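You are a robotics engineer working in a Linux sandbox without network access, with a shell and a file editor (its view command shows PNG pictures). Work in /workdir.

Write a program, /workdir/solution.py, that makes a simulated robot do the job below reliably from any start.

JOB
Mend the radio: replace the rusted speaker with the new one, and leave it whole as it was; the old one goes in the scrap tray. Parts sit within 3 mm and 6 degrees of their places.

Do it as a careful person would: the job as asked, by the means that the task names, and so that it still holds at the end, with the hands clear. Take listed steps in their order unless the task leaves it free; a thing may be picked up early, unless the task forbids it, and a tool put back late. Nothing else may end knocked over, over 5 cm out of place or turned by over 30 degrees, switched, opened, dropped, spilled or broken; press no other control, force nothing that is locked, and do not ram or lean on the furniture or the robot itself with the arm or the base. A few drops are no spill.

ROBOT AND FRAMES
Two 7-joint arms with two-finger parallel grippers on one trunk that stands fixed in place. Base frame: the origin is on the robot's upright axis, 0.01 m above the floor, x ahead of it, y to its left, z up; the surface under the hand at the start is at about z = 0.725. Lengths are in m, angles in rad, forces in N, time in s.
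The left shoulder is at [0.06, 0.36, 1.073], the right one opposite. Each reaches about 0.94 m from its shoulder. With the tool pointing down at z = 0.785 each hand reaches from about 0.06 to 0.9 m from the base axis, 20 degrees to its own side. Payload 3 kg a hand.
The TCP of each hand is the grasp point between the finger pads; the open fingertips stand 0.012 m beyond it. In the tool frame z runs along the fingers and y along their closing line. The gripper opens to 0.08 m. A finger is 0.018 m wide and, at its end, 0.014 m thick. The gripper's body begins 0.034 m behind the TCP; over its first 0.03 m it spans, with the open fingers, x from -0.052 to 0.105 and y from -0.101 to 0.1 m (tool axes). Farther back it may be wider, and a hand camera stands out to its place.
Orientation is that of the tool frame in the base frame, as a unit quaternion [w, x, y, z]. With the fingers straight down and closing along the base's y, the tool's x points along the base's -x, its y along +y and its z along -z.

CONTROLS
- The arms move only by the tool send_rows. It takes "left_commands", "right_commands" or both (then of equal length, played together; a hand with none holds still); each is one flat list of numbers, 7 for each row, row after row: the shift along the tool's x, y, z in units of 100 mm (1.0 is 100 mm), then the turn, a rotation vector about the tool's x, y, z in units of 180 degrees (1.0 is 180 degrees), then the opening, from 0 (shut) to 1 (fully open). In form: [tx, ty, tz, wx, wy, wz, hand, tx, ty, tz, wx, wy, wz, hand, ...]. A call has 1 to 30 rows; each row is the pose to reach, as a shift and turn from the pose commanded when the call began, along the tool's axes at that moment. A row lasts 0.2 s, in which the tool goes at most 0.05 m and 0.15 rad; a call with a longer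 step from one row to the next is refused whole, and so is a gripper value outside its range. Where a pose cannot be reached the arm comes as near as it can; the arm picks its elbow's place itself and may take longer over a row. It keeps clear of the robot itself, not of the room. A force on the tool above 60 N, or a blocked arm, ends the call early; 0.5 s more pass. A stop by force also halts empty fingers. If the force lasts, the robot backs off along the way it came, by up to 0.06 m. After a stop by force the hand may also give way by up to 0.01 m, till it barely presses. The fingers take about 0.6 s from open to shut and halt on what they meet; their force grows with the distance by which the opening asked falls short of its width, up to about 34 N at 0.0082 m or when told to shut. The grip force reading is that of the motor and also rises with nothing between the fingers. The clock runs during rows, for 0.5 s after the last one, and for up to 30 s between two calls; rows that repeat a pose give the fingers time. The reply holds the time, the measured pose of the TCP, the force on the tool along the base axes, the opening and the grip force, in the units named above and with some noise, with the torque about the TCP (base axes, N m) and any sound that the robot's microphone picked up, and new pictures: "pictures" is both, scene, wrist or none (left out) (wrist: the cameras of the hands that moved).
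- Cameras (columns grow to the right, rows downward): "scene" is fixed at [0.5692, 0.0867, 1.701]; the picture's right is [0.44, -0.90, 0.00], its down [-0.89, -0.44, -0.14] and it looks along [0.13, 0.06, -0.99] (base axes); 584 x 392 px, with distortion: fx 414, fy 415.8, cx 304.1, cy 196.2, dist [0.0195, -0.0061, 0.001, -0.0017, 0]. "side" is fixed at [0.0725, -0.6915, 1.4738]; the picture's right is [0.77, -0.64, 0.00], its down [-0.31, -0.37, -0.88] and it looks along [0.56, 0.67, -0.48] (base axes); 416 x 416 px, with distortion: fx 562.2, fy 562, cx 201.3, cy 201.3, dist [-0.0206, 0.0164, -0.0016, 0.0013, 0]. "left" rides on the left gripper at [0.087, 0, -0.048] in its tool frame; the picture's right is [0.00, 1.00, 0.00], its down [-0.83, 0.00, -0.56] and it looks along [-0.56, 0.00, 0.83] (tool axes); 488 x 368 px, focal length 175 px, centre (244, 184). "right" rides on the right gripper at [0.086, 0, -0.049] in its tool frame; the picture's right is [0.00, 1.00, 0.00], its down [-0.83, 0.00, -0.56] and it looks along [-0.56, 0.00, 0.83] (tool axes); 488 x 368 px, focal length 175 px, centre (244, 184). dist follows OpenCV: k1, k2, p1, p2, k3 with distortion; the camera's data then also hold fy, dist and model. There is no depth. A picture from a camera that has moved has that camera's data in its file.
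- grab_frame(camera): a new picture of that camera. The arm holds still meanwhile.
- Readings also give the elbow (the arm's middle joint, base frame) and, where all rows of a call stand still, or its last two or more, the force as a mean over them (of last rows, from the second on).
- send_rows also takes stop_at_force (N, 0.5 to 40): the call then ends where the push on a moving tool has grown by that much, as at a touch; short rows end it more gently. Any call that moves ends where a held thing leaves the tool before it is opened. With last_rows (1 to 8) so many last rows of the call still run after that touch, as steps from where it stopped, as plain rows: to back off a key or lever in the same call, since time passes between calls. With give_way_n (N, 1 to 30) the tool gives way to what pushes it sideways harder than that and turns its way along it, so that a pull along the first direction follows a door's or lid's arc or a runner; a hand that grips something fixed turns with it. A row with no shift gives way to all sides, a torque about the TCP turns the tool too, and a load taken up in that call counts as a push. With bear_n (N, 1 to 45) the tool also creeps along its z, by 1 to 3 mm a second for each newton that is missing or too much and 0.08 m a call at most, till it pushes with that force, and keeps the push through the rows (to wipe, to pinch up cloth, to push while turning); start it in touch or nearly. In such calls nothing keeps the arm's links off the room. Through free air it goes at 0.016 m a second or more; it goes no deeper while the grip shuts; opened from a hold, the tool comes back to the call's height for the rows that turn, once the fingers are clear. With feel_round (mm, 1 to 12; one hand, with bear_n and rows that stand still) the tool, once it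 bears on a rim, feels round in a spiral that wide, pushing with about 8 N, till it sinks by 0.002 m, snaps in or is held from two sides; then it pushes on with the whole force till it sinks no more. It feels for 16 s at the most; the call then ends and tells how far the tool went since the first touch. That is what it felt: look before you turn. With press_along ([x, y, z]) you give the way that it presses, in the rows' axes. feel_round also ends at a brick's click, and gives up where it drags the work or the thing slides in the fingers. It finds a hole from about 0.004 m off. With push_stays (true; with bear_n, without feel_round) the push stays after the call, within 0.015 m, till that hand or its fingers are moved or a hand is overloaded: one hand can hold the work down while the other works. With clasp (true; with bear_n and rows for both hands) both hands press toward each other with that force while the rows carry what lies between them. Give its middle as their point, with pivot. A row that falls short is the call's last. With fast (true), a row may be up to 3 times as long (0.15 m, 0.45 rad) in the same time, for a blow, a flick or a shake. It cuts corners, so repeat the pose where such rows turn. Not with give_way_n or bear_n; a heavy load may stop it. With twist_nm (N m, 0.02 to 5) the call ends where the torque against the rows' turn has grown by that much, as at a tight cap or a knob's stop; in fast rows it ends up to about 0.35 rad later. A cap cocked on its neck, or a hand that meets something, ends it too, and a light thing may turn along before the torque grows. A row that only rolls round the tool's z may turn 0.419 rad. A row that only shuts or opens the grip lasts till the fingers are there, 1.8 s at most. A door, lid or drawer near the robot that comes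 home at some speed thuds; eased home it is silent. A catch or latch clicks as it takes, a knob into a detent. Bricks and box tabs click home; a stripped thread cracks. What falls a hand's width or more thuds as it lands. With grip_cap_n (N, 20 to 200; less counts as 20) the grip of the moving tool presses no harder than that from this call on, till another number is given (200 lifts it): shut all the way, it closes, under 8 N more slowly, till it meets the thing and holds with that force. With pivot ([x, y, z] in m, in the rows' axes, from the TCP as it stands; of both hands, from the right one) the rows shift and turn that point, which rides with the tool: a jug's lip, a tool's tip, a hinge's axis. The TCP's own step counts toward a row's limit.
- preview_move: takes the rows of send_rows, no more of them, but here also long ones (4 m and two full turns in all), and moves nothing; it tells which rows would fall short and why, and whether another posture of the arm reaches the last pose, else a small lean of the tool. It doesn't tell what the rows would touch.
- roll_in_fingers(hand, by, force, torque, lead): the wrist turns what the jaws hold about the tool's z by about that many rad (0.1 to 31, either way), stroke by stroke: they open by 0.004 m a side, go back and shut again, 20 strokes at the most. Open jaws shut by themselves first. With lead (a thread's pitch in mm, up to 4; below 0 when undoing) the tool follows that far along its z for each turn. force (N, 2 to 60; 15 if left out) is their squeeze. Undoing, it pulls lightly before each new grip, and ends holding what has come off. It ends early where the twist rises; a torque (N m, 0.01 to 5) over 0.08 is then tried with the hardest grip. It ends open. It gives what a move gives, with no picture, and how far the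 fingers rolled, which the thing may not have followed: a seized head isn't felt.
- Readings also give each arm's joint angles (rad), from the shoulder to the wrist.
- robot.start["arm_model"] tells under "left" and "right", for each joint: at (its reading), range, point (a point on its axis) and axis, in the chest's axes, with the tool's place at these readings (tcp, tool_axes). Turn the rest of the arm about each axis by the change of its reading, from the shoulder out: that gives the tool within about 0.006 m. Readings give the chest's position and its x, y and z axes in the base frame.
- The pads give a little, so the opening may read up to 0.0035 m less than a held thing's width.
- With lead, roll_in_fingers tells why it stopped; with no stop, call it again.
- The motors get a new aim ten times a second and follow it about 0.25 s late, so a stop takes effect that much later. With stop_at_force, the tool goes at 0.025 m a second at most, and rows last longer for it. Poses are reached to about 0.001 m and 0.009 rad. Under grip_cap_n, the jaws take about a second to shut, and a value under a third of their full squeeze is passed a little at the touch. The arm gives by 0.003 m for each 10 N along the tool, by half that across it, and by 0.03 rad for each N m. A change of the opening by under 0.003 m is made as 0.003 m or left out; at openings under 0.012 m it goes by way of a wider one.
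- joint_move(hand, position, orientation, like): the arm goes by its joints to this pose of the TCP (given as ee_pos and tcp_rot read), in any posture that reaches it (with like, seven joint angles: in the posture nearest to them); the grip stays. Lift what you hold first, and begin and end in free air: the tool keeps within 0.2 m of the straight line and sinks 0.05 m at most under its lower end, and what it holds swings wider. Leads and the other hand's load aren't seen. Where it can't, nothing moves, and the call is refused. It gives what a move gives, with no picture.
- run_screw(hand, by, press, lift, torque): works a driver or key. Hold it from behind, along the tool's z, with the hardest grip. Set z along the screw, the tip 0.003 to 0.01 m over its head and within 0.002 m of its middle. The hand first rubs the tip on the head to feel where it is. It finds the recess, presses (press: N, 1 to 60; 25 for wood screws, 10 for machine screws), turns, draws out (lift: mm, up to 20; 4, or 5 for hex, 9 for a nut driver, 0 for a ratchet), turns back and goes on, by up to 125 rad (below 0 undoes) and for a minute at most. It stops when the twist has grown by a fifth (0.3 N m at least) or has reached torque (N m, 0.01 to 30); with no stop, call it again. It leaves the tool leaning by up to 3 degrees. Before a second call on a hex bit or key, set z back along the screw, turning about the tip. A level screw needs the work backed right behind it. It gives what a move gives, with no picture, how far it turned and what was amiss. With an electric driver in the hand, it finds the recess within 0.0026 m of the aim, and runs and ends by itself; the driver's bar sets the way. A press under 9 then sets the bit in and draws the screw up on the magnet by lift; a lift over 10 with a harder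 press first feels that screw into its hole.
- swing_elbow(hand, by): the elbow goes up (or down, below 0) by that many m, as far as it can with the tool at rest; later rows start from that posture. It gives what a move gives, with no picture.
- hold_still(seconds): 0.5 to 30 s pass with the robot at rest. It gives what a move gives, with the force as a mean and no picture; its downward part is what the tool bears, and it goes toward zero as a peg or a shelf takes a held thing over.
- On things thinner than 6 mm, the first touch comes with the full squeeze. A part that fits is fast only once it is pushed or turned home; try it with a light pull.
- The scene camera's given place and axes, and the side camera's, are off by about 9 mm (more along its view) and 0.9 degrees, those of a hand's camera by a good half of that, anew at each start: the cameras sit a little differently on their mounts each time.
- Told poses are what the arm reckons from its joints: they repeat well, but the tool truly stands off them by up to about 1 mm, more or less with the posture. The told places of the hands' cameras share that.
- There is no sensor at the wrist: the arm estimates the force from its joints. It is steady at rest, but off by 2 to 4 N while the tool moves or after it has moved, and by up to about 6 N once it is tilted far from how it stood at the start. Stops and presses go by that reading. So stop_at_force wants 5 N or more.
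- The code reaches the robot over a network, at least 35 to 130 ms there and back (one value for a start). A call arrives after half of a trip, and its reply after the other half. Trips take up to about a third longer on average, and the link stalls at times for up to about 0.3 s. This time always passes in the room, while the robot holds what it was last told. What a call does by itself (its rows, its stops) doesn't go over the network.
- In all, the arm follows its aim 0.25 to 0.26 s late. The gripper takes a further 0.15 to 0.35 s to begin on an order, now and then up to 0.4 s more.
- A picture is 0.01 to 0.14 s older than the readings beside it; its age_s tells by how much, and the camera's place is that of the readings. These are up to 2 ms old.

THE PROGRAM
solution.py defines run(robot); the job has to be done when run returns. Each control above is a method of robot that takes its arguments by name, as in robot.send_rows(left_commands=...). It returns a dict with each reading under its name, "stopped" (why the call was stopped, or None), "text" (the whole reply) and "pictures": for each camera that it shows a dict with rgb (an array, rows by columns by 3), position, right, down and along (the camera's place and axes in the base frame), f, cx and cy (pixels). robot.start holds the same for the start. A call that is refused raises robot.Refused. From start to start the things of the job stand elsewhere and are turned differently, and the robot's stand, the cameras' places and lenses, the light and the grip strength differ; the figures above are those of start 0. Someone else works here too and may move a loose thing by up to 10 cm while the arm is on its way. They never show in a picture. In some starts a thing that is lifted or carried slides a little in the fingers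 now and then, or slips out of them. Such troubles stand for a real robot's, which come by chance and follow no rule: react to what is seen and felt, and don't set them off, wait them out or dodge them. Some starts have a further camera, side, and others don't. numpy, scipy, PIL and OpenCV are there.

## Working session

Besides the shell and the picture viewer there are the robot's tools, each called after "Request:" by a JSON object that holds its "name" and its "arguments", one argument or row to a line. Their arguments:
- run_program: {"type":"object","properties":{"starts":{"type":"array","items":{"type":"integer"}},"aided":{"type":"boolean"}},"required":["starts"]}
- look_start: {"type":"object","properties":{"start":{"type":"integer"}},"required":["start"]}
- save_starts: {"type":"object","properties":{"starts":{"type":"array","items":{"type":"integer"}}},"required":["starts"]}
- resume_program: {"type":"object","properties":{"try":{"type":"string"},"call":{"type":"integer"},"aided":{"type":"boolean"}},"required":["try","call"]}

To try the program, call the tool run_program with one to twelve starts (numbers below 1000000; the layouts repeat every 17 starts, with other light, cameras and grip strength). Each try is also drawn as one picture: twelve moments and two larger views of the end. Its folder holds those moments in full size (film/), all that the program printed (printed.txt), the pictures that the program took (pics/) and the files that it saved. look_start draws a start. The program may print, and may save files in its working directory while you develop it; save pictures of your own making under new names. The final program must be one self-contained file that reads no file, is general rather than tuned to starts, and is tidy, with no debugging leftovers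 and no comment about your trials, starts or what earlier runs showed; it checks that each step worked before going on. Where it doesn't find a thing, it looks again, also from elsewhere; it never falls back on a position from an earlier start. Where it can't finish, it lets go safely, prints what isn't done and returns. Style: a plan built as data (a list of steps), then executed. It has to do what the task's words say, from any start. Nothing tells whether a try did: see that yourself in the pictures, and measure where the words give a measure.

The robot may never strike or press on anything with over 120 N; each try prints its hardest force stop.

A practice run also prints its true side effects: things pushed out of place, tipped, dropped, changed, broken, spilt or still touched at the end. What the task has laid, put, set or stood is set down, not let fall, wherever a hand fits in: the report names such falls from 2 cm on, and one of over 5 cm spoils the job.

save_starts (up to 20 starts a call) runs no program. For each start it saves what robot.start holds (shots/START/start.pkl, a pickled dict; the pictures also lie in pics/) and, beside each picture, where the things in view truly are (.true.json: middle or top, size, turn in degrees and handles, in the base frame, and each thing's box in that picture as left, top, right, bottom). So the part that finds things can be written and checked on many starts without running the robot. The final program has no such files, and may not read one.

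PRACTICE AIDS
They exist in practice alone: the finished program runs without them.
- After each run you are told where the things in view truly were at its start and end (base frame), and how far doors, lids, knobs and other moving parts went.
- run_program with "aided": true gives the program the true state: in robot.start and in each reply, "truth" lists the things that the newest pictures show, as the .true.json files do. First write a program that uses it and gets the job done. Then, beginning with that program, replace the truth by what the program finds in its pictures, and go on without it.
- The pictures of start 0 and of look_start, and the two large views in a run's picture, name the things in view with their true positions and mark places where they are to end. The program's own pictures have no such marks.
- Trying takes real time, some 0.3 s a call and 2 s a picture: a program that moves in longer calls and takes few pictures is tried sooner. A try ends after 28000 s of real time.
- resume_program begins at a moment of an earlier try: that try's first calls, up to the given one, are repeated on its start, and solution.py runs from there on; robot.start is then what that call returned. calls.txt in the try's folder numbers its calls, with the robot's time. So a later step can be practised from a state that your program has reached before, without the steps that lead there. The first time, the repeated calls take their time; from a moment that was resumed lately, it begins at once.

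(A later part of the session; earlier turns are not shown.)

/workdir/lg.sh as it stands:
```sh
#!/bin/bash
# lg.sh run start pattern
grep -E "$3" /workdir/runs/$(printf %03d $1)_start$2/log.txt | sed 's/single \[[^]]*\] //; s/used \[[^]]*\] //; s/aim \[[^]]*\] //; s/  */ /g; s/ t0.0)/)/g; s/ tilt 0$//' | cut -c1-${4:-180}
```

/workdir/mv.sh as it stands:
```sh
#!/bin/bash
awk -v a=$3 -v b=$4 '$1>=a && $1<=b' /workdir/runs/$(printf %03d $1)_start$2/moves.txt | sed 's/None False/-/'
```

```bash
cd /workdir; sed -n 1,380p src/f_job.py
```

```text
# ---------------------------------------------------------------- the job

NUDGES = [(0, 0), (0, 0), (1, 0), (-1, 0), (0, 1), (0, -1), (2, 0), (-2, 0), (1, 1), (-1, -1), (1, -1), (-1, 1)]

Hold = namedtuple('Hold', 'arm tool width')  # the tool's pose in the frame of a thing's place


def tool_for(thing, grip, pose=None):
    """The tool's pose for a grip on a thing, as it lies or at another pose."""
    height = grip.floor * thing.scale + 1 + fingertip_depth(grip.lean)
    place = thing.pose if pose is None else pose
    return place @ at(0, grip.y * thing.scale, height) @ pointing_down(grip.yaw, grip.lean)


def hold_for(arm, thing, grip):
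    return Hold(arm, tool_for(thing, grip, np.eye(4)), grip.width * thing.scale)


def hold_on(thing):
    return Hold(thing.carrier, inv(thing.offset), thing.carrier.width)


def laid(thing, hold, most=1):
    """The pose in which a held thing meets a floor: as nearly upright as the hand allows, or less."""
    hand = hand_points(hold.width + 20)
    for share in np.linspace(most, 0, 16):
        pose = between(swing(hold.tool[:3, 2] + 1e-6, (0, 0, -1)), np.eye(4), share)
        pose = at(*-(pose @ thing.middle)[:2, 3] + thing.middle[:2, 3]) @ pose
        lowest = thing.moved_to(pose).points[:, 2].min()
        under = lowest - (carry(pose @ hold.tool, hand)[:, 2] - 4 * (hand[:, 2] < -30)).min()
        if under < 9:
            break
    return raised(pose, max(under, 0) - lowest)


class Job(Bench):
    def __init__(self, robot):
        super().__init__(robot)
        self.first_views = []
        self.misses = Counter()

    # -- choosing places and grips

    def grips_of(self, thing):
        return [RADIO_GRIP] if thing is self.radio else PARTS[thing.name].grips

    def parking_holds(self, thing, hold):
        """How a hand with this hold would lay a thing down, and how the left one would take it again."""
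        return [hold._replace(tool=laid(thing, hold) @ hold.tool),
                hold_for(self.left, thing, self.grips_of(thing)[0])]

    def clash(self, tool, opening, obstacles):
        """How much of a hand would be among the obstacles."""
        points = carry(tool, hand_points(opening))
        heights = obstacles[self.cells(points)]
        return np.maximum(self.table + heights + 4 * (heights > 0) - points[:, 2], 0).sum()

    def free_places(self, thing, holds, near, spare, margin, ignore=(), turn=0):
        """Poses on bare table, nearest first, at which these holds on a thing have the reach and the room."""
        obstacles = self.obstacles(thing, *ignore)
        room = np.minimum(self.room(obstacles == 0), self.room(self.table_top()) - 25)
        yaw = yaw_of(self.things['holder'].pose) + turn
        yaw -= holds[0].arm.overturn(yaw + yaw_of(holds[0].tool))
        footprint = thing.moved_to(at(yaw=yaw)).points[:, :2]
        spots = self.AREA[::2, ::2][room[::2, ::2] > margin]
        spots = spots[in_batches(lambda some: room[self.cells(some[:, None] + footprint)].min(1), spots) > margin]
        obstacles = widen(obstacles, 1)
        for x, y in spots[np.argsort(norm(spots - near, axis=1))]:
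            pose = at(x, y, self.table, yaw)
            if all(arm.spare_reach(pose @ tool) > spare and not self.clash(pose @ tool, width + 20, obstacles)
                   for arm, tool, width in holds):
                yield pose

    def best_place(self, thing, holds, near, ignore=(), turns=(0,)):
        """A free place, well within reach and with room round it if there is one."""
        return next((place for turn in turns for spare, margin in ((70, 24), (45, 22), (25, 20), (12, 10))
                     for place in self.free_places(thing, holds, near, spare, margin, ignore, turn)), None)

    def choose_grip(self, thing):
        """An arm and a grip for a thing: the left hand's plain grip, if that has the reach and the room."""
        if thing.carrier:
            return self.left, self.grips_of(thing)[0]
        turns = sorted(range(-90, 91, 15), key=abs) if thing.shape.round else (0, 180)
        leans = (0,) if thing is self.radio else (0, 10, -10, 17, -20, 22, 27)
        obstacles, options = self.obstacles(thing), []
        for lean, arm, turn, grip in itertools.product(leans, (self.left, self.right), turns, self.grips_of(thing)):
            grip = grip._replace(yaw=grip.yaw + turn, lean=lean)
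            tool = tool_for(thing, grip)
            spare = arm.spare_reach(tool)
            if spare > 3 and not arm.overturn(yaw_of(tool)):
                cost = 2 * self.clash(tool, self.opening_for(thing, grip), obstacles) + max(0, 18 - spare)
                options.append((cost, arm, grip))
        if not options:
            raise Trouble(f'no hand can get at the {thing.name}')
        return min(options, key=lambda option: option[0])[1:]

    def opening_for(self, thing, grip):
        width = grip.width * thing.scale
        if thing.shape.round and thing.carrier is self.radio:
            return width / 2 + LEDGE_DISTANCE * thing.scale - 14
        return width + 15

    # -- handling

    def locate(self, thing, view):
        """Updates a resting thing, and the radio if it lies in that; tells whether it was near its place."""
        outer, before = thing.carrier or thing, thing.pose
        if not self.track(outer, view):
            self.lose(outer, f'the {outer.name} is not where it was')
        if apart(before, thing.pose)[0] > 15:
            return False
        if thing.carrier and thing.name not in self.snapped and not self.track(thing, view, 3):
            self.lose(thing, f'the {thing.name} is not in its seat')
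        return True

    def still_there(self, thing, view):
        others = self.others(thing) + view.hands
        return quality(refine(view, thing, others, thing.pose, (0.7, 0.7, 0.3, 0, 0, 0.5))) > 0.8

    def inspect(self, thing):
        middle = (thing.pose @ at(z=thing.shape.high[2] / 2))[:3, 3]
        if thing.carrier:
            middle = (self.radio.pose @ at(0, 5, 35))[:3, 3]
        return self.locate(thing, self.look_at(self.left, middle, 140, yaw_of(self.radio.pose), 82))

    def poise(self, arm, thing, grip):
        """Brings the open fingertips to just above a thing."""
        side = (0, 0.7, -0.7)[self.misses['grasp', thing.name] % 3]
        depth = (thing.shape.high[2] - grip.floor) * thing.scale + 3
        goal = raised(tool_for(thing, grip), depth) @ at(y=side)
        arm.move(raised(goal, arm.aim[2, 3] - goal[2, 3]))
        if arm.move(goal, step=5, touch=9):
            self.lose(thing, f'the hand met something above the {thing.name}')
        arm.settle(goal, 0.5 if thing.shape.round and thing.carrier else 0.9)
        return depth

    def grasp(self, arm, thing, grip, depth):
        """Lowers the poised fingers round a thing and shuts them; gives its pose in the tool's frame."""
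        goal = tool_for(thing, grip)
        thing.touch()
        if arm.rise(-depth, step=3, touch=7):
            if arm.pose[2, 3] > goal[2, 3] + 2.5:
                self.misses['grasp', thing.name] += 1
                self.lose(thing, f'a finger met something beside the {thing.name}')
            arm.rise(0.7)
        if not arm.shut_on(grip.width * thing.scale, 2.5):
            self.lose(thing, f'the fingers missed the {thing.name}')
        thing.askew, thing.fallen = arm is self.right or grip != self.grips_of(thing)[0], False
        x, _, z, _, pitch, _ = steps_of(inv(arm.pose) @ goal)
        return motion([x, 0, z, 0, pitch, 0]) @ inv(tool_for(thing, grip, np.eye(4)))

    def lift(self, arm):
        """Draws a held thing straight up, clear of what it lay in."""
        load = carry(inv(arm.pose), self.held_by(arm).points)
        height = self.clearing(arm.pose, load, self.relief(self.standing()))
        arm.rise(max(height - arm.pose[2, 3], 8), step=5, rest=1)

    def pick_up(self, thing):
        for _ in range(4):
            if thing.shape.round:
                thing.put(at(*thing.pose[:3, 3], yaw_of(self.radio.pose)), thing.carrier)
            arm, grip = self.choose_grip(thing)
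            self.stand_by(self.other(arm))
            self.travel(arm, raised(tool_for(thing, grip), 70), self.opening_for(thing, grip))
            if not self.locate(thing, self.look(arm)):
                continue
            depth = self.poise(arm, thing, grip)
            if self.still_there(thing.carrier or thing, self.look(arm)):
                thing.carrier, thing.offset = arm, self.grasp(arm, thing, grip, depth)
                return self.lift(arm)
        raise Trouble(f'the {thing.name} keeps moving')

    def fetch(self, thing):
        """Gets a thing squarely into the left hand's plain grip, laying it down in between if need be."""
        for _ in range(4):
            if not isinstance(thing.carrier, Arm):
                self.pick_up(thing)
            if not thing.askew:
                return
            self.park(thing)
        raise Trouble(f'the {thing.name} cannot be gripped squarely')

    def let_go(self, arm, pose, carrier=None):
        """Leaves a thing at a pose, backs off and feels that the fingers are empty."""
        thing = self.held_by(arm)
        offset = thing.offset
        thing.put(pose, carrier)
        thing.touch()
        opening = self.opening_for(thing, self.grips_of(thing)[0]) if carrier else arm.width + 16
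        arm.open_to(opening)
        arm.advance(-45, step=8)
        arm.open_to(0)
        if arm.width > 1:
            thing.carrier, thing.offset, thing.askew, arm.load = arm, offset, True, arm.width
            raise Trouble(f'the {thing.name} clings to a finger')
        arm.open_to(opening)

    def set_down(self, thing, place, lie):
        """Puts a held thing down on the table or the tray's floor; gives a picture of it."""
        arm, goal = thing.carrier, place @ lie @ inv(thing.offset)
        self.travel(arm, raised(goal, HEADROOM + 4))
        arm.rise(-HEADROOM - 11, step=4, touch=7)
        early = arm.pose[2, 3] > goal[2, 3] + 7
        self.let_go(arm, at(*(arm.pose - goal)[:2, 3]) @ place)
        view = self.look(arm)
        if early:
            self.bare[self.cells(thing.points)] = False
            self.lose(thing, f'the {thing.name} came to rest too high')
        return view

    def park(self, thing):
        """Lays a held thing upright on the table where the left hand can take it again."""
        near = self.places.get(thing.name, thing.pose)[:2, 3]
        if tilt_of(thing.offset) < 180 - FROM_BELOW:
            self.hand_over(thing)
        lie, holds = laid(thing, hold_on(thing)), self.parking_holds(thing, hold_on(thing))
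        place = self.best_place(thing, holds, near, turns=(0, 45, -45, 90, -90, 135, -135, 180))
        if place is None:
            raise Trouble(f'there is no room for the {thing.name}')
        view = self.set_down(thing, place, lie)
        if tilt_of(lie) > 5:
            self.inspect(thing)
        else:
            self.locate(thing, view)
        thing.touch()

    def lower_into(self, thing, place, entry, pitch=0):
        """Lowers a held thing between its guides, one end first with a pitch; tells whether it got down."""
        arm = thing.carrier
        nudge = np.multiply(NUDGES[self.misses['fit', thing.name] % len(NUDGES)], 0.9)
        goal = place @ inv(thing.offset) @ at(*nudge)
        start = raised(goal, entry + 3) @ motion([0, 0, 0, 0, pitch, 0])
        arm.move(raised(start, 8))
        if not arm.move(start, step=4, touch=7):
            arm.settle(start, 0.5)
            arm.move(raised(goal, 1.4), raised(goal, -1), step=2.5, touch=7)
        self.radio.touch()
        gap = (thing.points - thing.moved_to(place).points)[:, 2].max()
        if gap < (2 if thing is self.radio else 2.7) or thing.name in self.snapped:
            return True
        self.misses['fit', thing.name] += 1
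        arm.rise(entry + 10, step=5)
        return False

    def bear_down(self, arm, force):
        """Brings the push of touching fingers to a force, unless a snap fit gives before."""
        snapped = self.snapped
        for _ in range(12):
            if abs(norm(arm.force) - force) < 3 or self.snapped != snapped:
                break
            arm.strain(force)

    def touch_down(self, arm, goal):
        """Sets the fingertips on a surface at about the goal."""
        if not arm.move(raised(goal, 8), step=5, touch=9):
            arm.settle(raised(goal, 8), 1)
        if not arm.rise(-18, step=3, touch=7) or abs(arm.pose[2, 3] - goal[2, 3]) > 4:
            raise Trouble('the radio is not as high as it should be there')

    def pull_off(self, thing):
        """Undoes a snap fit: one hand holds the radio down, the other pulls the part."""
        radio, snap = self.radio, PARTS[thing.name].snap
        puller, holder = (self.left, self.right)[::1 if snap.puller == 'left' else -1]
        self.inspect(radio)
        self.radio_to_work_place()
        self.travel(self.left, raised(self.two_hand_tools(thing, radio.pose)[self.left], 40))
        tools = self.two_hand_tools(thing, radio.pose)
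        self.travel(holder, raised(tools[holder], 40), snap.down.width * radio.scale)
        self.travel(puller, raised(tools[puller], 40), self.opening_for(thing, snap.pull))
        self.touch_down(holder, tools[holder])
        offset = self.grasp(puller, thing, snap.pull, self.poise(puller, thing, snap.pull))
        idle, gripped = puller.force[2], puller.pose
        for more in np.arange(7, 16, 0.5):
            pull, risen = idle - puller.force[2], puller.pose[2, 3] > gripped[2, 3] + 7
            if risen or pull > 48 or thing.name not in self.snapped:
                break
            with suppress(Overload):
                self.bear_down(holder, min(1.5 * pull + 16, 53))
                puller.strain(idle - pull - more)
        if thing.name in self.snapped and risen and pull < 4:
            self.count_snaps(-1)
        if thing.name in self.snapped or not puller.load:
            puller.move(gripped, step=2)
            raise Trouble(f'the {thing.name} does not come off')
        thing.carrier, thing.offset = puller, offset
        puller.move(raised(gripped, puller.pose[2, 3] - gripped[2, 3]), step=4)
        holder.move(tools[holder], step=6)
        holder.open_to(holder.width + 9)
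        holder.advance(-35, step=6)
        self.stand_by(holder)
        self.lift(puller)

    def two_hand_tools(self, thing, pose):
        """Where each hand goes to pull a part off the radio at that pose."""
        snap = PARTS[thing.name].snap
        puller, holder = (self.left, self.right)[::1 if snap.puller == 'left' else -1]
        gap = (PARTS[thing.name].home[0] + snap.pull.y - snap.down.y) * (1 - thing.scale)
        return {puller: tool_for(thing, snap.pull, pose @ self.home(thing.name)),
                holder: tool_for(self.radio, snap.down, pose @ at(y=-gap))}

    def press_home(self, thing):
        """Presses a part that rests on its catch until it snaps in."""
        arm, part = self.left, PARTS[thing.name]
        y = 0 if thing.name != 'clip' else part.grips[0].y
        top = 1e3 - cast(np.array([0, y, 1e3]), np.array([[0, 0, -1]]), [Thing(part.shape, np.eye(4))])[0][0]
        goal = tool_for(thing, Grip(y, top, 0, -90, 0))
        self.travel(arm, raised(goal, 40), 0)
        self.touch_down(arm, goal)
        if thing.name not in self.snapped:
            self.bear_down(arm, 54)
        arm.rise(50, step=6)
        thing.touch()

    # -- things that have fallen or been moved

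    def surroundings(self, thing):
        things = [*self.standing(thing), Thing(FITTINGS, self.radio.pose, self.radio.scale)]
        return [other for other in things if apart(other.pose, thing.pose)[0] < other.radius + thing.radius + 120]

    def choose_pinch(self, thing):
        """An arm and a pinch for a thing that lies anyhow, or None; after a miss, likely another one."""
        if thing is self.radio and tilt_of(thing.pose) < 35:
            tool = tool_for(thing, RADIO_GRIP) @ at(z=-14)
            return self.left, Pinch(0, tool, RADIO_GRIP.width * thing.scale, 80, 14)
        unknown = self.obstacles(*self.things.values())
        jitter = 3 * self.misses['pinch', thing.name]
        options = [(pinch.cost + 6 * (arm is self.right) + jitter * self.random.normal(), arm, pinch)
                   for pinch in pinches(thing, self.surroundings(thing), self.table)
                   for arm in (self.left, self.right) if not arm.overturn(yaw_of(pinch.tool))
                   and min(arm.spare_reach(pinch.tool @ at(z=back)) for back in (0, -55)) > 8]
        return next(((arm, pinch) for _, arm, pinch in sorted(options, key=lambda option: option[0])
                     if not self.clash(pinch.tool, pinch.opening, unknown)), None)

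    def close_on(self, arm, thing, pinch):
        """Slides the open fingers round a thing and takes it."""
        near = pinch.tool @ at(z=-3)
        if arm.move(near, step=5, touch=8):
            arm.advance(-50, step=8)
            raise Trouble(f'the hand met something on its way to the {thing.name}')
        arm.settle(near, 0.7)
        if arm.advance(pinch.depth + 3, step=3, touch=7):
            arm.advance(-0.7)
        if not arm.shut_on(pinch.width, 6):
            arm.advance(-50, step=8)
            raise Trouble(f'the fingers missed the {thing.name}')
        offset = inv(arm.pose) @ thing.pose
        thing.carrier, thing.offset = arm, at(y=(inv(pinch.tool) @ arm.pose)[1, 3]) @ offset
        thing.lost, thing.askew = False, True

    def drag_free(self, thing):
        """With the fingertips on its top, draws a thing away from what stands round it."""
        arm, middle = self.left, (thing.pose @ thing.middle)[:3, 3]
        free = self.table + self.obstacles(thing) < thing.points[:, 2].max() - 3
        shifts = lattice((20, 4), (20, 4), None, None, None, None)
        comfort = np.sqrt(np.minimum(self.room(free), 35))[self.cells(carry(shifts, thing.points))]
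        shift = shifts[comfort.sum(1).argmax()]
        steps = np.array(list(itertools.product(*[range(-24, 25, 4)] * 2, range(-120, 121, 15), (0, 20, -20))))
        tools = np.array([at(*middle + (x, y, 0)) @ pointing_down(yaw, lean) for x, y, yaw, lean in steps])
        own = free_travel(tools, hand_points(0), [thing])
        room = np.minimum(*(free_travel(ends, hand_points(0), self.surroundings(thing), 1.2) - own
                            for ends in (tools, shift @ tools)))
        ahead = shift[:, 3] * (1, 1, 0, 0) * (self.misses['drag', thing.name] % 2)
        cost = norm(steps * (1, 1, 0.02, 0.4) - ahead, axis=1) - 5 * np.minimum(room, 2)
        best = np.argmin(cost + 999 * (arm.spare_reach(tools) < 8))
        self.misses['drag', thing.name] += 1
        self.travel(arm, tools[best] @ at(z=own[best] - 50), 0)
        arm.advance(60, step=5, touch=6)
        pressing = raised(arm.aim, -1.3)
        arm.move(pressing, shift @ pressing, step=3, touch=18)
        arm.rise(60, step=8)
        self.radio.touch()

    def make_room(self, thing):
        """Takes away a part that lies against a thing, or lifts it out on one; failing that, drags it free."""
        near = widen(self.relief([thing]), 4) > 0
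        for other in self.others(thing):
            bears_it = other.carrier and other.radius > 2 * thing.radius
            loose = not (other.carrier or other.lost or self.scrapped(other))
            if other.name in PARTS and (bears_it or loose) and near[self.cells(other.points)].any():
                lie = inv(other.pose) @ thing.pose
```

```bash
cd /workdir; sed -n 380,720p src/f_job.py
```

```text
                lie = inv(other.pose) @ thing.pose
                self.pick_up(other)
                self.park(other)
                return thing.put(other.pose @ lie if bears_it else thing.pose)
        self.drag_free(thing)

    def hand_over(self, thing):
        """Rights a thing that is held upside down by passing it to the other hand."""
        giver = thing.carrier
        taker, held = self.other(giver), inv(thing.offset)
        meeting = at(*self.radio.pose[:2, 3], self.table + 190)
        facing = {arm: meeting @ motion([0, 0, 0, -90 * arm.sign, 0, 0]) for arm in (giver, taker)}

        def cost(option):
            pinch, pose = option
            return pinch.cost + 0.2 * max(apart(facing[arm] @ pointing_down(), pose @ tool)[1]
                                          for arm, tool in ((giver, held), (taker, pinch.tool)))

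        ways = pinches(thing.moved_to(np.eye(4)), giver.hand(held), -100)[:30]
        if not ways:
            raise Trouble(f'the {thing.name} cannot be handed over')
        poses = facing[taker] @ lattice(None, None, None, None, None, (180, 15))
        pinch, pose = min(itertools.product(ways, poses), key=cost)
        pinch = pinch._replace(tool=pose @ pinch.tool)
        self.clear_hands()
        giver.move(pose @ held @ at(z=-100), pose @ held, step=30)
        giver.settle(pose @ held, 0.7)
        taker.move(pinch.tool @ at(z=-140), pinch.tool @ at(z=-35), opening=pinch.opening)
        try:
            self.close_on(taker, thing, pinch)
            giver.open_to(giver.width + 16)
        finally:
            giver.advance(-140, step=15)
        self.stand_by(giver)
        taker.move(meeting @ pointing_down(-45 * taker.sign))

    def scrapped(self, thing):
        points = carry(inv(self.tray.pose), thing.points)
        return (thing.name == 'old speaker' and not thing.carrier and points[:, 2].mean() < TRAY_RIM
                and np.all(np.abs(points[:, :2]) < self.tray.shape.high[:2]))

    def rests_well(self, thing):
        """Tells whether a thing that was found lies upright on the table or in its seat, and notes that."""
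        seat = self.seat(thing.name)
        x, y, z, *_ = steps_of(inv(seat) @ thing.pose)
        turn = 0 if thing.shape.round else wrap(yaw_of(thing.pose) - yaw_of(seat))
        lowest, highest = np.sort(carry(thing.frame, thing.shape.corner * (1, 1, 0))[:, 2])[[0, -1]]
        if highest - lowest < 2.5 and np.all(np.abs([x, y, z, turn]) < (2.2, 2.2, 3, 3)):
            thing.put(level(thing.pose, seat[2, 3]), None if thing is self.radio else self.radio)
        elif thing.pose[2, 2] > 0 and highest < self.table + 4:
            thing.put(level(thing.pose, self.table))
        else:
            return False
        return True

    def retrieve(self, thing, overviews=()):
        """Finds a lost thing and, unless it rests well, takes it as it lies and lays it on the table."""
        for _ in range(5):
            self.find(thing, overviews)
            way, overviews = None if self.rests_well(thing) else self.choose_pinch(thing), ()
            if self.rests_well(thing) or self.scrapped(thing) and not (way and thing.fallen):
                thing.lost = False
                return
            if not way:
                self.make_room(thing)
                continue
            arm, pinch = way
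            self.misses['pinch', thing.name] += 1
            thing.fallen = False
            self.stand_by(self.other(arm))
            self.travel(arm, pinch.tool @ at(z=-55), pinch.opening)
            self.close_on(arm, thing, pinch)
            self.lift(arm)
            if thing.name == 'old speaker':
                return
            thing.lost = True
            self.park(thing)
        raise Trouble(f'no hand can get at the {thing.name}')

    def gather(self):
        """Gets back whatever is lost, with empty hands."""
        for thing in self.things.values():
            if thing.lost:
                self.empty_hands()
                if thing is self.tray:
                    self.find_tray(self.lookouts(thing.pose[:2, 3]))
                else:
                    self.retrieve(thing)

    def take_stock(self):
        """Looks whether the radio and the parts on the table still lie where they were left."""
        self.empty_hands()
        self.clear_hands()
        for name in ('radio', *PARTS):
            thing = self.things.get(name)
            if thing and not (thing.carrier or thing.lost or self.scrapped(thing)):
                with suppress(Trouble):
                    self.inspect(thing)

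    def empty_hands(self):
        for arm in (self.left, self.right):
            if self.held_by(arm):
                self.park(self.held_by(arm))

    # -- the steps of the plan

    def survey(self):
        """Finds the radio, the tray, the new speaker and the free parts of the table."""
        self.stand_by(self.right)
        self.look(self.left)
        self.look(self.right)
        self.things = {}
        views = list(self.lookouts())
        self.measure_table()
        self.things['radio'] = self.radio = radio = self.find_radio(views)
        self.first_views = self.measure_radio([(-70, 62), (0, 60), (0, 88)])
        self.things['holder'] = Thing(HOLDER, radio.pose, radio.scale, 'holder')
        self.find_tray(views)
        for name, part in PARTS.items():
            self.things[name] = Thing(part.shape, self.home(name), radio.scale, name)
            self.things[name].carrier = radio
        self.things['new speaker'].put(at(z=self.table))
        self.retrieve(self.things['new speaker'], views)

    def choose_places(self):
        """Keeps a place for the radio where both hands reach it, and one for the battery."""
        radio, battery, speaker = (self.things[name] for name in ('radio', 'battery', 'new speaker'))
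        on_radio = [hold_for(self.right, radio, PARTS[name].snap.down) for name in ('clip', 'chassis')]
        on_radio.append(hold_for(self.left, radio, RADIO_GRIP))
        on_battery = self.parking_holds(battery, hold_for(self.right, battery, PARTS['battery'].snap.pull))
        spots = self.free_places(radio, on_radio, radio.pose[:2, 3], 45, 28, [speaker])
        for place, ignore in itertools.product(itertools.islice(spots, 0, 40, 4), ([], [speaker])):
            self.places = {'radio': place}
            beside = self.best_place(battery, on_battery, place[:2, 3], ignore)
            if beside is not None:
                self.places['battery'] = beside
                return
        raise Trouble('there is no room to work on the table')

    def make_handy(self, name):
        """Moves a loose part that is in the way, or that the left hand can't take plainly."""
        thing = self.things[name]
        if not thing.carrier:
            crowded = widen(self.obstacles(thing), 3)[self.cells(thing.points)].any()
            kept, self.places = self.places, {}
            arm, grip = self.choose_grip(thing)
            try:
                if crowded or arm is self.right or grip.lean:
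                    self.pick_up(thing)
            finally:
                self.places = kept
        if thing.carrier:
            self.park(thing)

    def radio_to_work_place(self):
        radio = self.radio
        if not radio.carrier and max(apart(radio.pose, self.places['radio'])) > 20:
            self.pick_up(radio)
        if radio.carrier:
            self.locate(radio, self.set_down(radio, self.places['radio'], laid(radio, hold_on(radio))))

    def measure_again(self):
        """Views of the radio from all sides give a better size for it and its parts."""
        radio, holder = self.radio, self.things['holder']
        self.measure_radio([(-90, 60), (0, 88), (0, 50), (70, 62)])
        for name in PARTS:
            thing = self.things[name]
            thing.scale, thing.sightings = radio.scale, []
            if thing.carrier:
                thing.offset = self.home(name)
        at_first = radio.moved_to(holder.pose)
        for view in self.first_views:
            self.track(at_first, view, 3)
        holder.scale = radio.scale
        holder.put(at_first.pose)

    def take_out(self, name):
        thing = self.things[name]
        if name in self.snapped:
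            self.pull_off(thing)
        elif thing.carrier is self.radio:
            self.pick_up(thing)
        self.make_handy(name)
        self.places.pop(name, None)

    def scrap(self, name):
        thing, arm = self.things[name], self.left
        if not self.scrapped(thing):
            if thing.carrier is not arm:
                self.fetch(thing)
            lie = laid(thing, hold_on(thing), most=0)
            floor = at(*self.tray.pose[:2, 3], self.table + TRAY_FLOOR, -yaw_of(lie @ inv(thing.offset)))
            self.travel(arm, raised(floor, TRAY_RIM + 10) @ lie @ inv(thing.offset))
            self.check_tray(self.look(arm))
            view = self.set_down(thing, floor, lie)
            self.check_tray(view)
            self.locate(thing, view)
        if not self.scrapped(thing):
            self.lose(thing, f'the {name} is not in the tray')

    def insert(self, thing):
        part, radio, arm = PARTS[thing.name], self.radio, self.left
        for tries in range(1, 7):
            self.fetch(thing)
            height = max((62 - part.home[1]) * radio.scale, 20) + 6
            self.travel(arm, raised(self.seat(thing.name), height) @ inv(thing.offset))
            view = self.look(arm)
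            self.track_held(arm, view)
            if self.locate(radio, view) and not thing.askew:
                if part.hugs and tries > 1:
                    self.things[part.base].sightings = []
                    self.track(self.things[part.base], view, 2)
                if self.lower_into(thing, self.seat(thing.name), part.entry * radio.scale):
                    return self.let_go(arm, self.seat(thing.name), radio)
                thing.askew = tries % 2 == 0
        if part.base:
            self.things[part.base].lost = True
        raise Trouble(f'the {thing.name} does not go in')

    def put_in(self, name):
        thing, part = self.things[name], PARTS[name]
        if part.base:
            self.put_in(part.base)
        if thing.carrier is not self.radio or thing.fallen:
            self.insert(thing)
            if not (self.inspect(thing) or self.inspect(thing)):
                raise Trouble('the radio keeps moving')
        if part.snap and name not in self.snapped:
            self.press_home(thing)
            if name not in self.snapped:
                self.pick_up(thing)
                raise Trouble(f'the {name} does not snap in')
        if part.snap:
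            thing.offset = self.home(name)

    def radio_to_holder(self):
        radio, arm, place = self.radio, self.left, self.things['holder'].pose
        for tries in range(1, 7):
            if not radio.carrier and max(apart(radio.pose, place)) < 3:
                return
            self.fetch(radio)
            self.travel(arm, raised(place, 14 + HEADROOM) @ inv(radio.offset))
            self.track_held(arm, self.look(arm))
            if radio.askew:
                continue
            if self.lower_into(radio, place @ at(y=0.6), 14 * radio.scale + 1, pitch=-4):
                self.let_go(arm, place)
                self.inspect(radio)
            radio.askew = tries % 2 == 0
        raise Trouble('the radio does not go into its holder')

    def clear_hands(self):
        for arm in (self.right, self.left):
            self.stand_by(arm)

    def release(self, arm):
        """Lowers whatever is between the shut fingers until it rests, and leaves it there."""
        if arm.opening == 0 and arm.width > 1:
            arm.open_to(0)
        if arm.opening == 0 and arm.width > 1:
            arm.rise(self.table - arm.aim[2, 3], step=5, touch=7)
            arm.open_to(arm.width + 8)

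    def let_go_of_all(self):
        for arm in (self.left, self.right):
            self.release(arm)

    def recover(self):
        """After trouble: notes what has left the fingers, and gets the hands without a load clear."""
        free = [arm for arm in (self.left, self.right) if not (arm.load and self.held_by(arm))]
        for name, thing in self.things.items():
            if name in self.snapped:
                free += [thing.carrier] * (isinstance(thing.carrier, Arm) and thing.carrier not in free)
                thing.put(self.radio.pose @ self.home(name), self.radio)
                thing.lost = thing.fallen = False
            elif thing.carrier in free:
                thing.put(thing.pose)
                thing.lost = thing.fallen = True
                self.radio.touch()
        for arm in free:
            self.release(arm)
        for arm in free:
            if arm.aim[2, 3] < self.table + 120:
                arm.rise(min(self.table + 120 - arm.aim[2, 3], 80), step=10)


STACK = ['clip', 'battery', 'chassis', 'can', 'board', 'ring']
PLAN = [
    (Job.survey,),
    (Job.choose_places,),
    (Job.make_handy, 'new speaker'),
    (Job.radio_to_work_place,),
    (Job.measure_again,),
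    *[(Job.take_out, name) for name in STACK],
    (Job.scrap, 'old speaker'),
    (Job.put_in, 'new speaker'),
    *[(Job.put_in, name) for name in reversed(STACK)],
    (Job.radio_to_holder,),
    (Job.clear_hands,),
]


def describe(step):
    return ' '.join([step[0].__name__.replace('_', ' '), *step[1:]])


def attempt(job, step, tries=10):
    """Does a step, mending what goes wrong on the way; tells whether that worked."""
    for count in range(tries):
        try:
            if count:
                job.recover()
                if count % 3 == 0:
                    job.take_stock()
                job.gather()
            step[0](job, *step[1:])
            return True
        except (Trouble, job.robot.Refused) as trouble:
            print(f'{describe(step)}: {trouble}')
    return False


def give_up(job):
    for action in (job.recover, job.empty_hands, job.recover, job.let_go_of_all, job.clear_hands):
        with suppress(Trouble, job.robot.Refused):
            action()


def run(robot):
    job = Job(robot)
    for index, step in enumerate(PLAN):
        if not attempt(job, step):
            give_up(job)
            print('Not done: ' + ', '.join(map(describe, PLAN[index:])))
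            return
    print('The radio is mended.')
```

```bash
cd /workdir; ./lg.sh 57 248 '' 170 | sed -n 15,70p; ./mv.sh 57 248 84 92
```

```text
 33 track v15 new speaker True (636.4 39.2 725.6 y-2.7) joint [-0. 0.03 0. ] e0.96 c0.94 e0.96 c0.94 TRUE d[-0.6 -0.8 0.5] yaw+0.0
 35 settle left 0 [-0.21 0.44 0.24 -0.23 0.12 -0.17] spare 136
 36 still v16 new speaker True e0.97 c0.90 TRUE d[-0.6 -0.8 0.5] yaw+0.0
 38 grasp new speaker left (0, 4, 21.7, 0, 0) dw -0.6 off [-0.52 0.25 -0.36]
 41 let_go new speaker (581.2 -136.0 725.6 y-2.7) held at [-0. -0.03 0. -0.11 0. 0.18] push -0.1
 46 track v17 new speaker True (581.6 -135.8 725.6 y-2.7) joint [0.32 0.22 0. ] e0.96 c0.93 e0.96 c0.94 TRUE d[-0.4 -0.8 0.5] yaw+0.0
 46 == STEP radio to work place t=74 real 54 cpu 9 rss 354 295
 48 track v18 radio True (790.4 220.2 733.6 y-2.7) joint [0.09 0.01 0. ] e0.89 c0.74 e0.89 c0.77 TRUE d[ 0.5 -0.6 0.4] yaw+0.3
 50 settle left 0 [-0.12 -0.24 0.67 -0.17 -0.16 -0.06] spare 65
 51 still v19 radio True e0.84 c0.69 TRUE d[ 0.5 -0.6 0.4] yaw+0.3
 53 grasp radio left (42, 23, 64, -90, 0) dw -0.5 off [ 0.66 -0.58 0.36]
 55 text: ['stopped in row 10 (left hand): the held thing left the tool; the commanded pose is now the measured one']
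 55 !! radio to work place: the load slipped in the left hand
 65 lie v22 radio False c-0.02 e0.37 g0.30 tilt 180 at [ 4. 71. 3.] alt c-0.08 t180 TRUE d[ 5.8 -0.4 2.8] yaw+0.4 tilt 90
 81 lie v30 radio True c0.62 e0.83 g0.30 tilt 90 at [-4. 71. 3.] alt c-0.00 t180 TRUE d[-0.1 -0.1 -0.3] yaw+0.5 tilt 90
 81 found radio (727.5 179.1 757.9 y-3.5 t90.0) TRUE d[-0.1 -0.1 -0.3] yaw+0.5 tilt 90
 81 rests radio False False
 81 rests radio False False
 82 PINCH left radio cost 20 (672.4 258.4 794.6 y-3.5 t35.0) w20.3 o34.3 d9.0
 83 settle left 0 [-0.61 -0.09 -0.29 -0.2 0.06 0. ] spare 263
 85 pinched w20.1 [0.35 0.64 9.44]
 88 let_go radio (595.8 159.3 725.6 y-2.7) held at [ 0.03 -0.21 0.85 -0.27 -0.18 -0.11] push -4.2
 90 text: ['left hand out of reach, approached as far as the arm can: row 3 (row 3: the arm is stretched; short by 0.003 m and 0.0 rad)']
 90 !! radio to work place: the left hand fell short of its aim
 97 lie v33 radio True c0.94 e0.87 g0.32 tilt 0 at [-1. 50. 30.] alt c-0.24 t90 TRUE d[-0.2 -0.2 0.7] yaw+0.5
 97 found radio (595.9 158.7 725.9 y-2.5) TRUE d[-0.2 -0.2 0.7] yaw+0.5
 97 rests radio True False
 97 rests radio True False
 99 track v34 radio True (595.9 158.1 725.6 y-2.5) joint [ 0.07 -0.6 0.01] e0.47 c0.53 e0.85 c0.73 TRUE d[-0.2 -0.8 0.4] yaw+0.5
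 101 settle left 0 [-0.49 -0.48 0.17 0.25 0.24 0.21] spare 241
 102 still v35 radio True e0.79 c0.65 TRUE d[-0.2 -0.8 0.4] yaw+0.5
 104 grasp radio left (42, 23, 64, -90, 0) dw -0.5 off [-0.19 -0.59 0.66]
 107 let_go radio (659.6 128.4 725.6 y-2.7) held at [-0.13 -0.15 0.08 -0.25 0.15 -0.06] push -2.0
 112 track v36 radio True (660.1 127.6 725.6 y-3.2) joint [ 0.5 -0.82 -0.53] e0.46 c0.55 e0.82 c0.68 TRUE d[-0.4 -1.3 0.4] yaw-0.2
 112 == STEP measure again t=206 real 180 cpu 36 rss 369 276
 120 radio (660.0 127.8 725.6 y-3.3) s 0.9435 lens [-0.07 -0.3 -2.6 0.69 -0.32 -0.2 ] TRUE d[-0.4 -1. 0.4] yaw-0.3
 120 track v9 radio True (790.2 220.1 733.6 y-2.8) joint [-0.11 -0.16 -0.09] e0.88 c0.73 e0.88 c0.75 TRUE d[129.4 91.3 8.4] yaw+0.2
 120 track v10 radio True (790.2 220.1 733.6 y-2.8) joint [0.03 0.03 0.04] e0.88 c0.86 e0.89 c0.85 TRUE d[129.4 91.4 8.4] yaw+0.2
 120 track v11 radio True (790.2 220.1 733.6 y-2.8) joint [ 0.03 0.02 -0.01] e0.90 c0.85 e0.91 c0.85 TRUE d[129.4 91.4 8.4] yaw+0.2
 120 == STEP take out clip t=217 real 188 cpu 37 rss 369 287
 122 track v41 radio True (660.0 127.8 725.6 y-3.2) joint [-0.01 0.06 0.02] e0.84 c0.73 e0.84 c0.73 TRUE d[-0.4 -0.9 0.4] yaw-0.2
 126 settle right 0 [ 0.2 0.09 0.06 -0.22 -0. 0.14] spare 48
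 127 touch_down right dz 0.1
 129 settle left 0 [-0.17 0.07 -0.21 0.07 0.04 -0.23] spare 184
 131 grasp clip left (46, 1, 26.2, -90, 40) dw -0.3 off [ 0.13 -0.64 -0.09]
 138 text: ['heard: pop']
 144 POP clip -4.8
 144 LAID tilt 3 (590.1 266.6 749.3 y-92.8 t37.4)
 146 let_go clip (588.0 224.4 725.6 y-2.8) held at [ 0.05 0.29 -0. 2.77 -0.06 0.04] push 5.5
 151 track v42 clip True (587.3 221.3 725.6 y-3.0) joint [-0.58 -3.17 -0.25] e0.27 c0.34 e0.97 c0.53 TRUE d[ 0.3 -2.7 0.1] yaw-0.0
 151 == STEP take out battery t=271 real 234 cpu 38 rss 369 287
 153 track v43 radio True (660.2 128.6 725.6 y-3.0) joint [0.13 0.8 0.28] e0.74 c0.86 e0.81 c0.87 TRUE d[ 0.5 -0.1 0.4] yaw+0.0
 157 settle left 0 [-0.13 -0.8 0.18 -0.05 0.1 -0.03] spare 182
 158 touch_down left dz -0.2
 160 settle right 0 [ 0.11 -0.06 0.07 0.09 -0.01 -0.18] spare 88
 162 grasp battery right (34, 4.7, 58, 90, 41) dw -0.9 off [ 0.24 -0.05 0.54]
84 left advance 5 7 False aim (677.5 258.3 787.0 y-3.6 t35.0) pose (677.6 258.7 786.7 y-3.7 t35.1) F -0 1 1.6 w 34.0 j 0.4 0.7 -0.3
85 left open_to 2 - aim (677.6 258.4 786.9 y-3.6 t35.0) pose (677.6 258.7 786.7 y-3.5 t35.1) F -0 1 1.5 w 20.1 j 0.4 0.7 -0.3
86 left rise 8 - aim (677.7 258.5 817.5 y-3.6 t35.0) pose (678.1 258.7 817.8 y-3.6 t34.9) F 1 2 -3.8 w 20.1 j 0.4 0.6 -0.3
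87 left travel 16 - aim (628.3 234.3 796.5 y-2.6 t54.9) pose (628.2 234.4 796.8 y-2.7 t54.7) F 0 2 -4.2 w 20.1 j 0.1 1.2 0.2
88 left rise 6 7 True aim (628.3 234.3 780.9 y-2.6 t54.9) pose (628.1 233.6 780.9 y-2.7 t54.8) F 0 1 -4.2 w 20.1 j 0.1 1.3 0.2
89 left open_to 2 - aim (628.2 234.1 780.9 y-2.6 t54.9) pose (628.1 233.6 780.9 y-2.7 t55.0) F -0 1 -2.4 w 36.0 j 0.1 1.3 0.2
91 left rise 6 - aim (644.1 233.1 845.8 y-2.6 t54.8) pose (644.5 233.0 846.1 y-2.7 t55.0) F 0 2 -2.4 w 36.0 j 0.1 1.3 0.2
92 left travel 12 - aim (595.2 212.1 847.8 y-55.0 t6.0) pose (595.3 212.5 848.0 y-54.9 t5.9) F -0 1 1.2 w 79.9 j -0.1 0.4 0.4
```

```bash
cd /workdir; ./lg.sh 57 253 '!!|let_go' 170 | head -40; awk 'length>110' src/*.py | wc -l; awk 'length>119 {print FILENAME": "FNR}' src/*.py; python3 -m pyflakes --version
```

```text
 42 let_go new speaker (596.2 -128.0 734.8 y-6.4) held at [-0.14 -0.01 0.3 -0.02 0.48 -0.16] push 1.2
 58 let_go radio (691.9 88.3 734.8 y-6.4) held at [-0.08 0. 0.6 -0. 0.01 -0.11] push -2.6
 106 let_go clip (620.3 183.9 734.8 y-6.3) held at [0.01 0.13 0.84 2.26 0.11 0.05] push 0.2
 109 !! take out clip: the clip clings to a finger
 111 let_go clip (620.4 208.1 734.8 y-6.3) held at [ 0.04 0.27 -0.19 2.7 0.06 0.08] push 5.4
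 141 let_go battery (676.5 -47.3 734.8 y-6.3) held at [ 0.01 -0.42 1.92 -2.85 -0.06 -0.02] push -0.9
 183 let_go chassis (667.4 520.9 734.8 y-6.3) held at [-0.07 -0.17 2.72 -0.44 0.15 -0.02] push 1.1
 198 let_go can (612.6 87.0 734.8 y-6.3) held at [-0. 0. 0.06 0.01 0. 0.19] push 0.2
 214 let_go board (755.3 520.1 734.8 y-6.3) held at [ 0.03 0. -0.23 0.01 -0.11 0.3 ] push -1.5
 229 let_go ring (611.7 15.8 734.8 y-6.3) held at [-0.02 -0.03 -0.28 -0.12 0.09 -0.28] push -0.3
 246 let_go old speaker (740.2 376.7 738.8 y0.0) held at [-0.03 0.03 -0.56 0.11 0. -0.11] push -1.5
 264 let_go new speaker (690.0 60.9 737.6 y-5.7) held at [ 0.25 -0.03 0.22 0.11 -0.02 -0.03] push 3.0
 283 let_go ring (690.7 60.8 741.4 y-5.7) held at [ 0.32 -0.01 -0.04 0.01 -0.03 -0.04] push 4.7
 286 !! put in ring: the ring clings to a finger
 288 let_go ring (612.5 15.5 734.8 y-6.3) held at [-0.02 0. 0.48 0. 0.09 0.07] push 0.5
 307 !! lower_into ring False touch at [ 0.51 -0.31 8.89 0.11 0.21 0.06]
 312 let_go ring (688.7 59.5 741.4 y-7.0) held at [ 0.31 -0.15 0.03 -0. 0.07 0.03] push 3.5
 335 let_go board (690.4 86.4 750.9 y-7.5) held at [ 0.51 -0.05 -0.45 0.09 -0.11 0.06] push 1.8
 355 !! lower_into can False touch at [-0.4 0.23 6.5 0.11 0.21 0.05]
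 360 let_go can (690.1 86.1 752.8 y-7.2) held at [ 0.09 0.04 -0.41 0.12 -0.04 -0.02] push 4.4
 384 let_go chassis (690.1 87.6 764.9 y-7.4) held at [ 0.93 -0.2 1.18 -0.37 0.22 0.15] push 5.9
 412 let_go battery (686.1 65.3 767.6 y-7.2) held at [ 0.7 -0.2 0.95 0.07 -0.09 -0.15] push 3.2
 437 let_go clip (694.3 121.0 784.0 y-6.8) held at [ 0.04 -0.22 1.42 -0.15 0.01 -0.31] push 5.4
 472 let_go radio (815.4 149.4 742.8 y-6.3) held at [ 0.1 0.36 0.14 0.03 -0.24 0.1 ] push 2.0
 479 !! The radio is mended.
12
src/e_bench.py: 305
python3.13: No module named pyflakes
```

```bash
cd /workdir; ./mv.sh 57 253 104 116; ./mv.sh 57 253 280 294; ./lg.sh 57 253 '' 190 | awk '$1>=105 && $1<=120 || $1>=280 && $1<=300'
```

```text
104 left rise 3 - aim (701.3 164.5 821.8 y-97.1 t40.0) pose (701.3 164.4 822.4 y-97.1 t40.0) F -2 -1 0.1 w 24.6 j -0.3 0.8 0.6
105 left travel 10 - aim (624.7 226.9 774.5 y-96.3 t37.3) pose (624.8 226.8 774.8 y-96.3 t37.4) F -2 -1 1.2 w 24.6 j -0.5 0.8 0.6
106 left rise 6 7 True aim (624.7 226.9 754.1 y-96.3 t37.3) pose (625.0 226.9 754.1 y-96.2 t37.7) F -3 -2 0.2 w 24.6 j -0.5 0.8 0.6
107 left open_to 2 - aim (624.8 226.9 754.1 y-96.3 t37.3) pose (625.0 226.8 754.2 y-96.3 t37.2) F -3 -2 -0.3 w 40.5 j -0.4 0.8 0.6
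108 left advance 6 - aim (627.8 253.9 789.8 y-96.2 t37.3) pose (627.5 253.8 789.5 y-96.2 t37.3) F -2 -1 -1.0 w 40.5 j -0.5 0.7 0.6
109 left open_to 2 - aim (627.7 253.8 789.8 y-96.3 t37.2) pose (627.4 253.6 789.7 y-96.3 t37.2) F -2 -1 -0.7 w 24.6 j -0.5 0.7 0.6
110 left travel 4 - aim (624.5 251.0 774.7 y-96.3 t37.3) pose (624.1 251.1 775.4 y-96.3 t37.2) F -3 -1 1.0 w 24.6 j -0.5 0.7 0.6
111 left rise 6 7 False aim (624.7 251.0 752.2 y-96.2 t37.3) pose (625.1 251.1 753.4 y-96.2 t37.3) F -1 -1 5.4 w 24.6 j -0.5 0.8 0.6
112 left open_to 2 - aim (624.7 251.1 752.5 y-96.2 t37.2) pose (624.8 251.3 753.2 y-96.3 t37.1) F -0 -1 1.7 w 40.5 j -0.5 0.8 0.6
113 left advance 6 - aim (627.7 278.2 788.3 y-96.2 t37.2) pose (627.5 278.4 788.1 y-96.1 t37.1) F -3 -0 -0.1 w 40.5 j -0.5 0.7 0.6
114 left open_to 2 - aim (627.6 278.3 788.2 y-96.2 t37.1) pose (627.6 278.4 787.9 y-96.1 t37.1) F -3 -0 -0.2 w 0.0 j -0.5 0.7 0.6
115 left open_to 2 - aim (627.6 278.3 788.1 y-96.2 t37.1) pose (627.6 278.4 787.9 y-96.1 t37.1) F -2 -0 -0.3 w 40.0 j -0.5 0.7 0.6
281 left lower_into 1 - aim (690.5 60.5 775.4 y-5.7 t0.1) pose (690.3 60.4 774.9 y-5.7 t0.1) F 0 1 0.2 w 27.8 j 0.3 0.9 0.2
282 left lower_into 2 7 False aim (690.5 60.6 767.5 y-5.7 t0.1) pose (690.4 60.6 767.5 y-5.7 t0.2) F 0 -0 0.3 w 27.8 j 0.3 0.9 0.2
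283 left lower_into 6 7 False aim (690.7 60.5 755.3 y-5.7 t0.1) pose (690.9 60.5 756.0 y-5.7 t0.1) F -1 -0 4.7 w 27.8 j 0.3 0.9 0.2
284 left open_to 2 - aim (690.7 60.4 755.6 y-5.7 t0.1) pose (690.9 60.2 756.2 y-5.7 t0.2) F -0 0 3.6 w 30.8 j 0.3 0.9 0.2
285 left advance 6 - aim (690.8 60.7 800.4 y-5.7 t0.1) pose (691.0 61.2 799.9 y-5.7 t0.1) F -2 -0 0.0 w 30.8 j 0.3 0.8 0.2
286 left open_to 2 - aim (690.8 60.8 800.2 y-5.7 t0.1) pose (690.8 61.0 799.9 y-5.7 t0.1) F -2 -1 0.3 w 27.5 j 0.3 0.8 0.2
287 left travel 10 - aim (611.8 15.7 765.6 y-6.2 t0.1) pose (611.7 15.7 765.8 y-6.1 t0.0) F -0 -0 -0.9 w 27.5 j 0.4 0.8 0.2
288 left rise 6 7 True aim (611.8 15.7 749.9 y-6.2 t0.1) pose (612.4 15.3 749.9 y-6.2 t0.0) F 1 -0 0.5 w 27.5 j 0.4 0.8 0.2
289 left open_to 2 - aim (612.0 15.6 749.9 y-6.2 t0.0) pose (612.4 15.4 749.8 y-6.2 t0.0) F 1 0 -0.3 w 43.5 j 0.4 0.8 0.2
290 left advance 6 - aim (612.0 15.5 794.8 y-6.2 t0.0) pose (611.9 15.3 794.8 y-6.1 t0.0) F 1 -1 1.6 w 43.5 j 0.4 0.7 0.2
291 left open_to 2 - aim (612.0 15.5 794.9 y-6.2 t0.0) pose (612.0 15.5 795.1 y-6.2 t0.0) F 0 -1 1.9 w 0.0 j 0.4 0.7 0.2
292 left open_to 2 - aim (612.0 15.5 795.0 y-6.2 t0.0) pose (612.0 15.5 795.1 y-6.2 t0.0) F 0 -1 1.9 w 43.2 j 0.4 0.7 0.2
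294 left travel 4 - aim (609.2 15.6 819.4 y-5.7 t0.0) pose (608.9 15.6 819.0 y-5.7 t0.0) F 0 0 2.2 w 43.2 j 0.3 0.7 0.2
 106 let_go clip (620.3 183.9 734.8 y-6.3) held at [0.01 0.13 0.84 2.26 0.11 0.05] push 0.2
 109 !! take out clip: the clip clings to a finger
 109 LAID tilt 3 (624.7 251.0 758.3 y-96.3 t37.3)
 111 let_go clip (620.4 208.1 734.8 y-6.3) held at [ 0.04 0.27 -0.19 2.7 0.06 0.08] push 5.4
 116 track v26 clip True (618.2 222.3 734.8 y-9.4) joint [-3.69 13.84 -3.11] e0.26 c0.36 e0.95 c0.56 TRUE d[-0.8 -0.7 0.4] yaw-0.4
 116 == STEP take out battery t=190 real 150 cpu 12 rss 354 291
 118 track v27 radio True (691.2 89.2 734.8 y-5.6) joint [-1.02 1.13 1.21] e0.38 c0.72 e0.71 c0.89 TRUE d[0.8 0.4 0.7] yaw+0.4
 280 held v50 ring wide [-1.81 1.07 -2.04] e0.77 c0.69 e0.74 c0.72 TRUE d[0.1 0.8 0.2] yaw+0.0
 280 track v50 radio True (692.6 90.5 734.8 y-5.7) joint [0.4 0.09 0.08] e0.77 c0.80 e0.79 c0.82 TRUE d[0.3 1.7 0.7] yaw+0.3
 282 settle left 0 [-0.19 -0.04 -0.04 -0.11 0.03 -0.04] spare 101
 283 lower_into ring True touch at [ 0.32 -0.01 -0.04 0.01 -0.03 -0.04]
 283 let_go ring (690.7 60.8 741.4 y-5.7) held at [ 0.32 -0.01 -0.04 0.01 -0.03 -0.04] push 4.7
 286 !! put in ring: the ring clings to a finger
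 288 let_go ring (612.5 15.5 734.8 y-6.3) held at [-0.02 0. 0.48 0. 0.09 0.07] push 0.5
 293 track v51 ring True (609.4 15.5 734.8 y-6.3) joint [-3.1 -0.33 -0. ] e0.96 c0.36 e0.93 c0.97 TRUE d[0.4 0.5 0.3] yaw+0.0
 295 track v52 ring True (609.3 15.3 734.8 y-5.7) joint [-0. -0.26 -0. ] e0.98 c0.35 e0.97 c0.99 TRUE d[0.3 0.3 0.3] yaw+0.0
 297 settle left 0 [-0.07 -0.3 0.08 0. -0. -0.04] spare 149
 298 still v53 ring True e0.94 c0.91 TRUE d[0.3 0.3 0.3] yaw+0.0
 300 grasp ring left (0, 1.8, 30, 0, 0) dw -0.9 off [ 0.35 -0.05 0.3 ]
```

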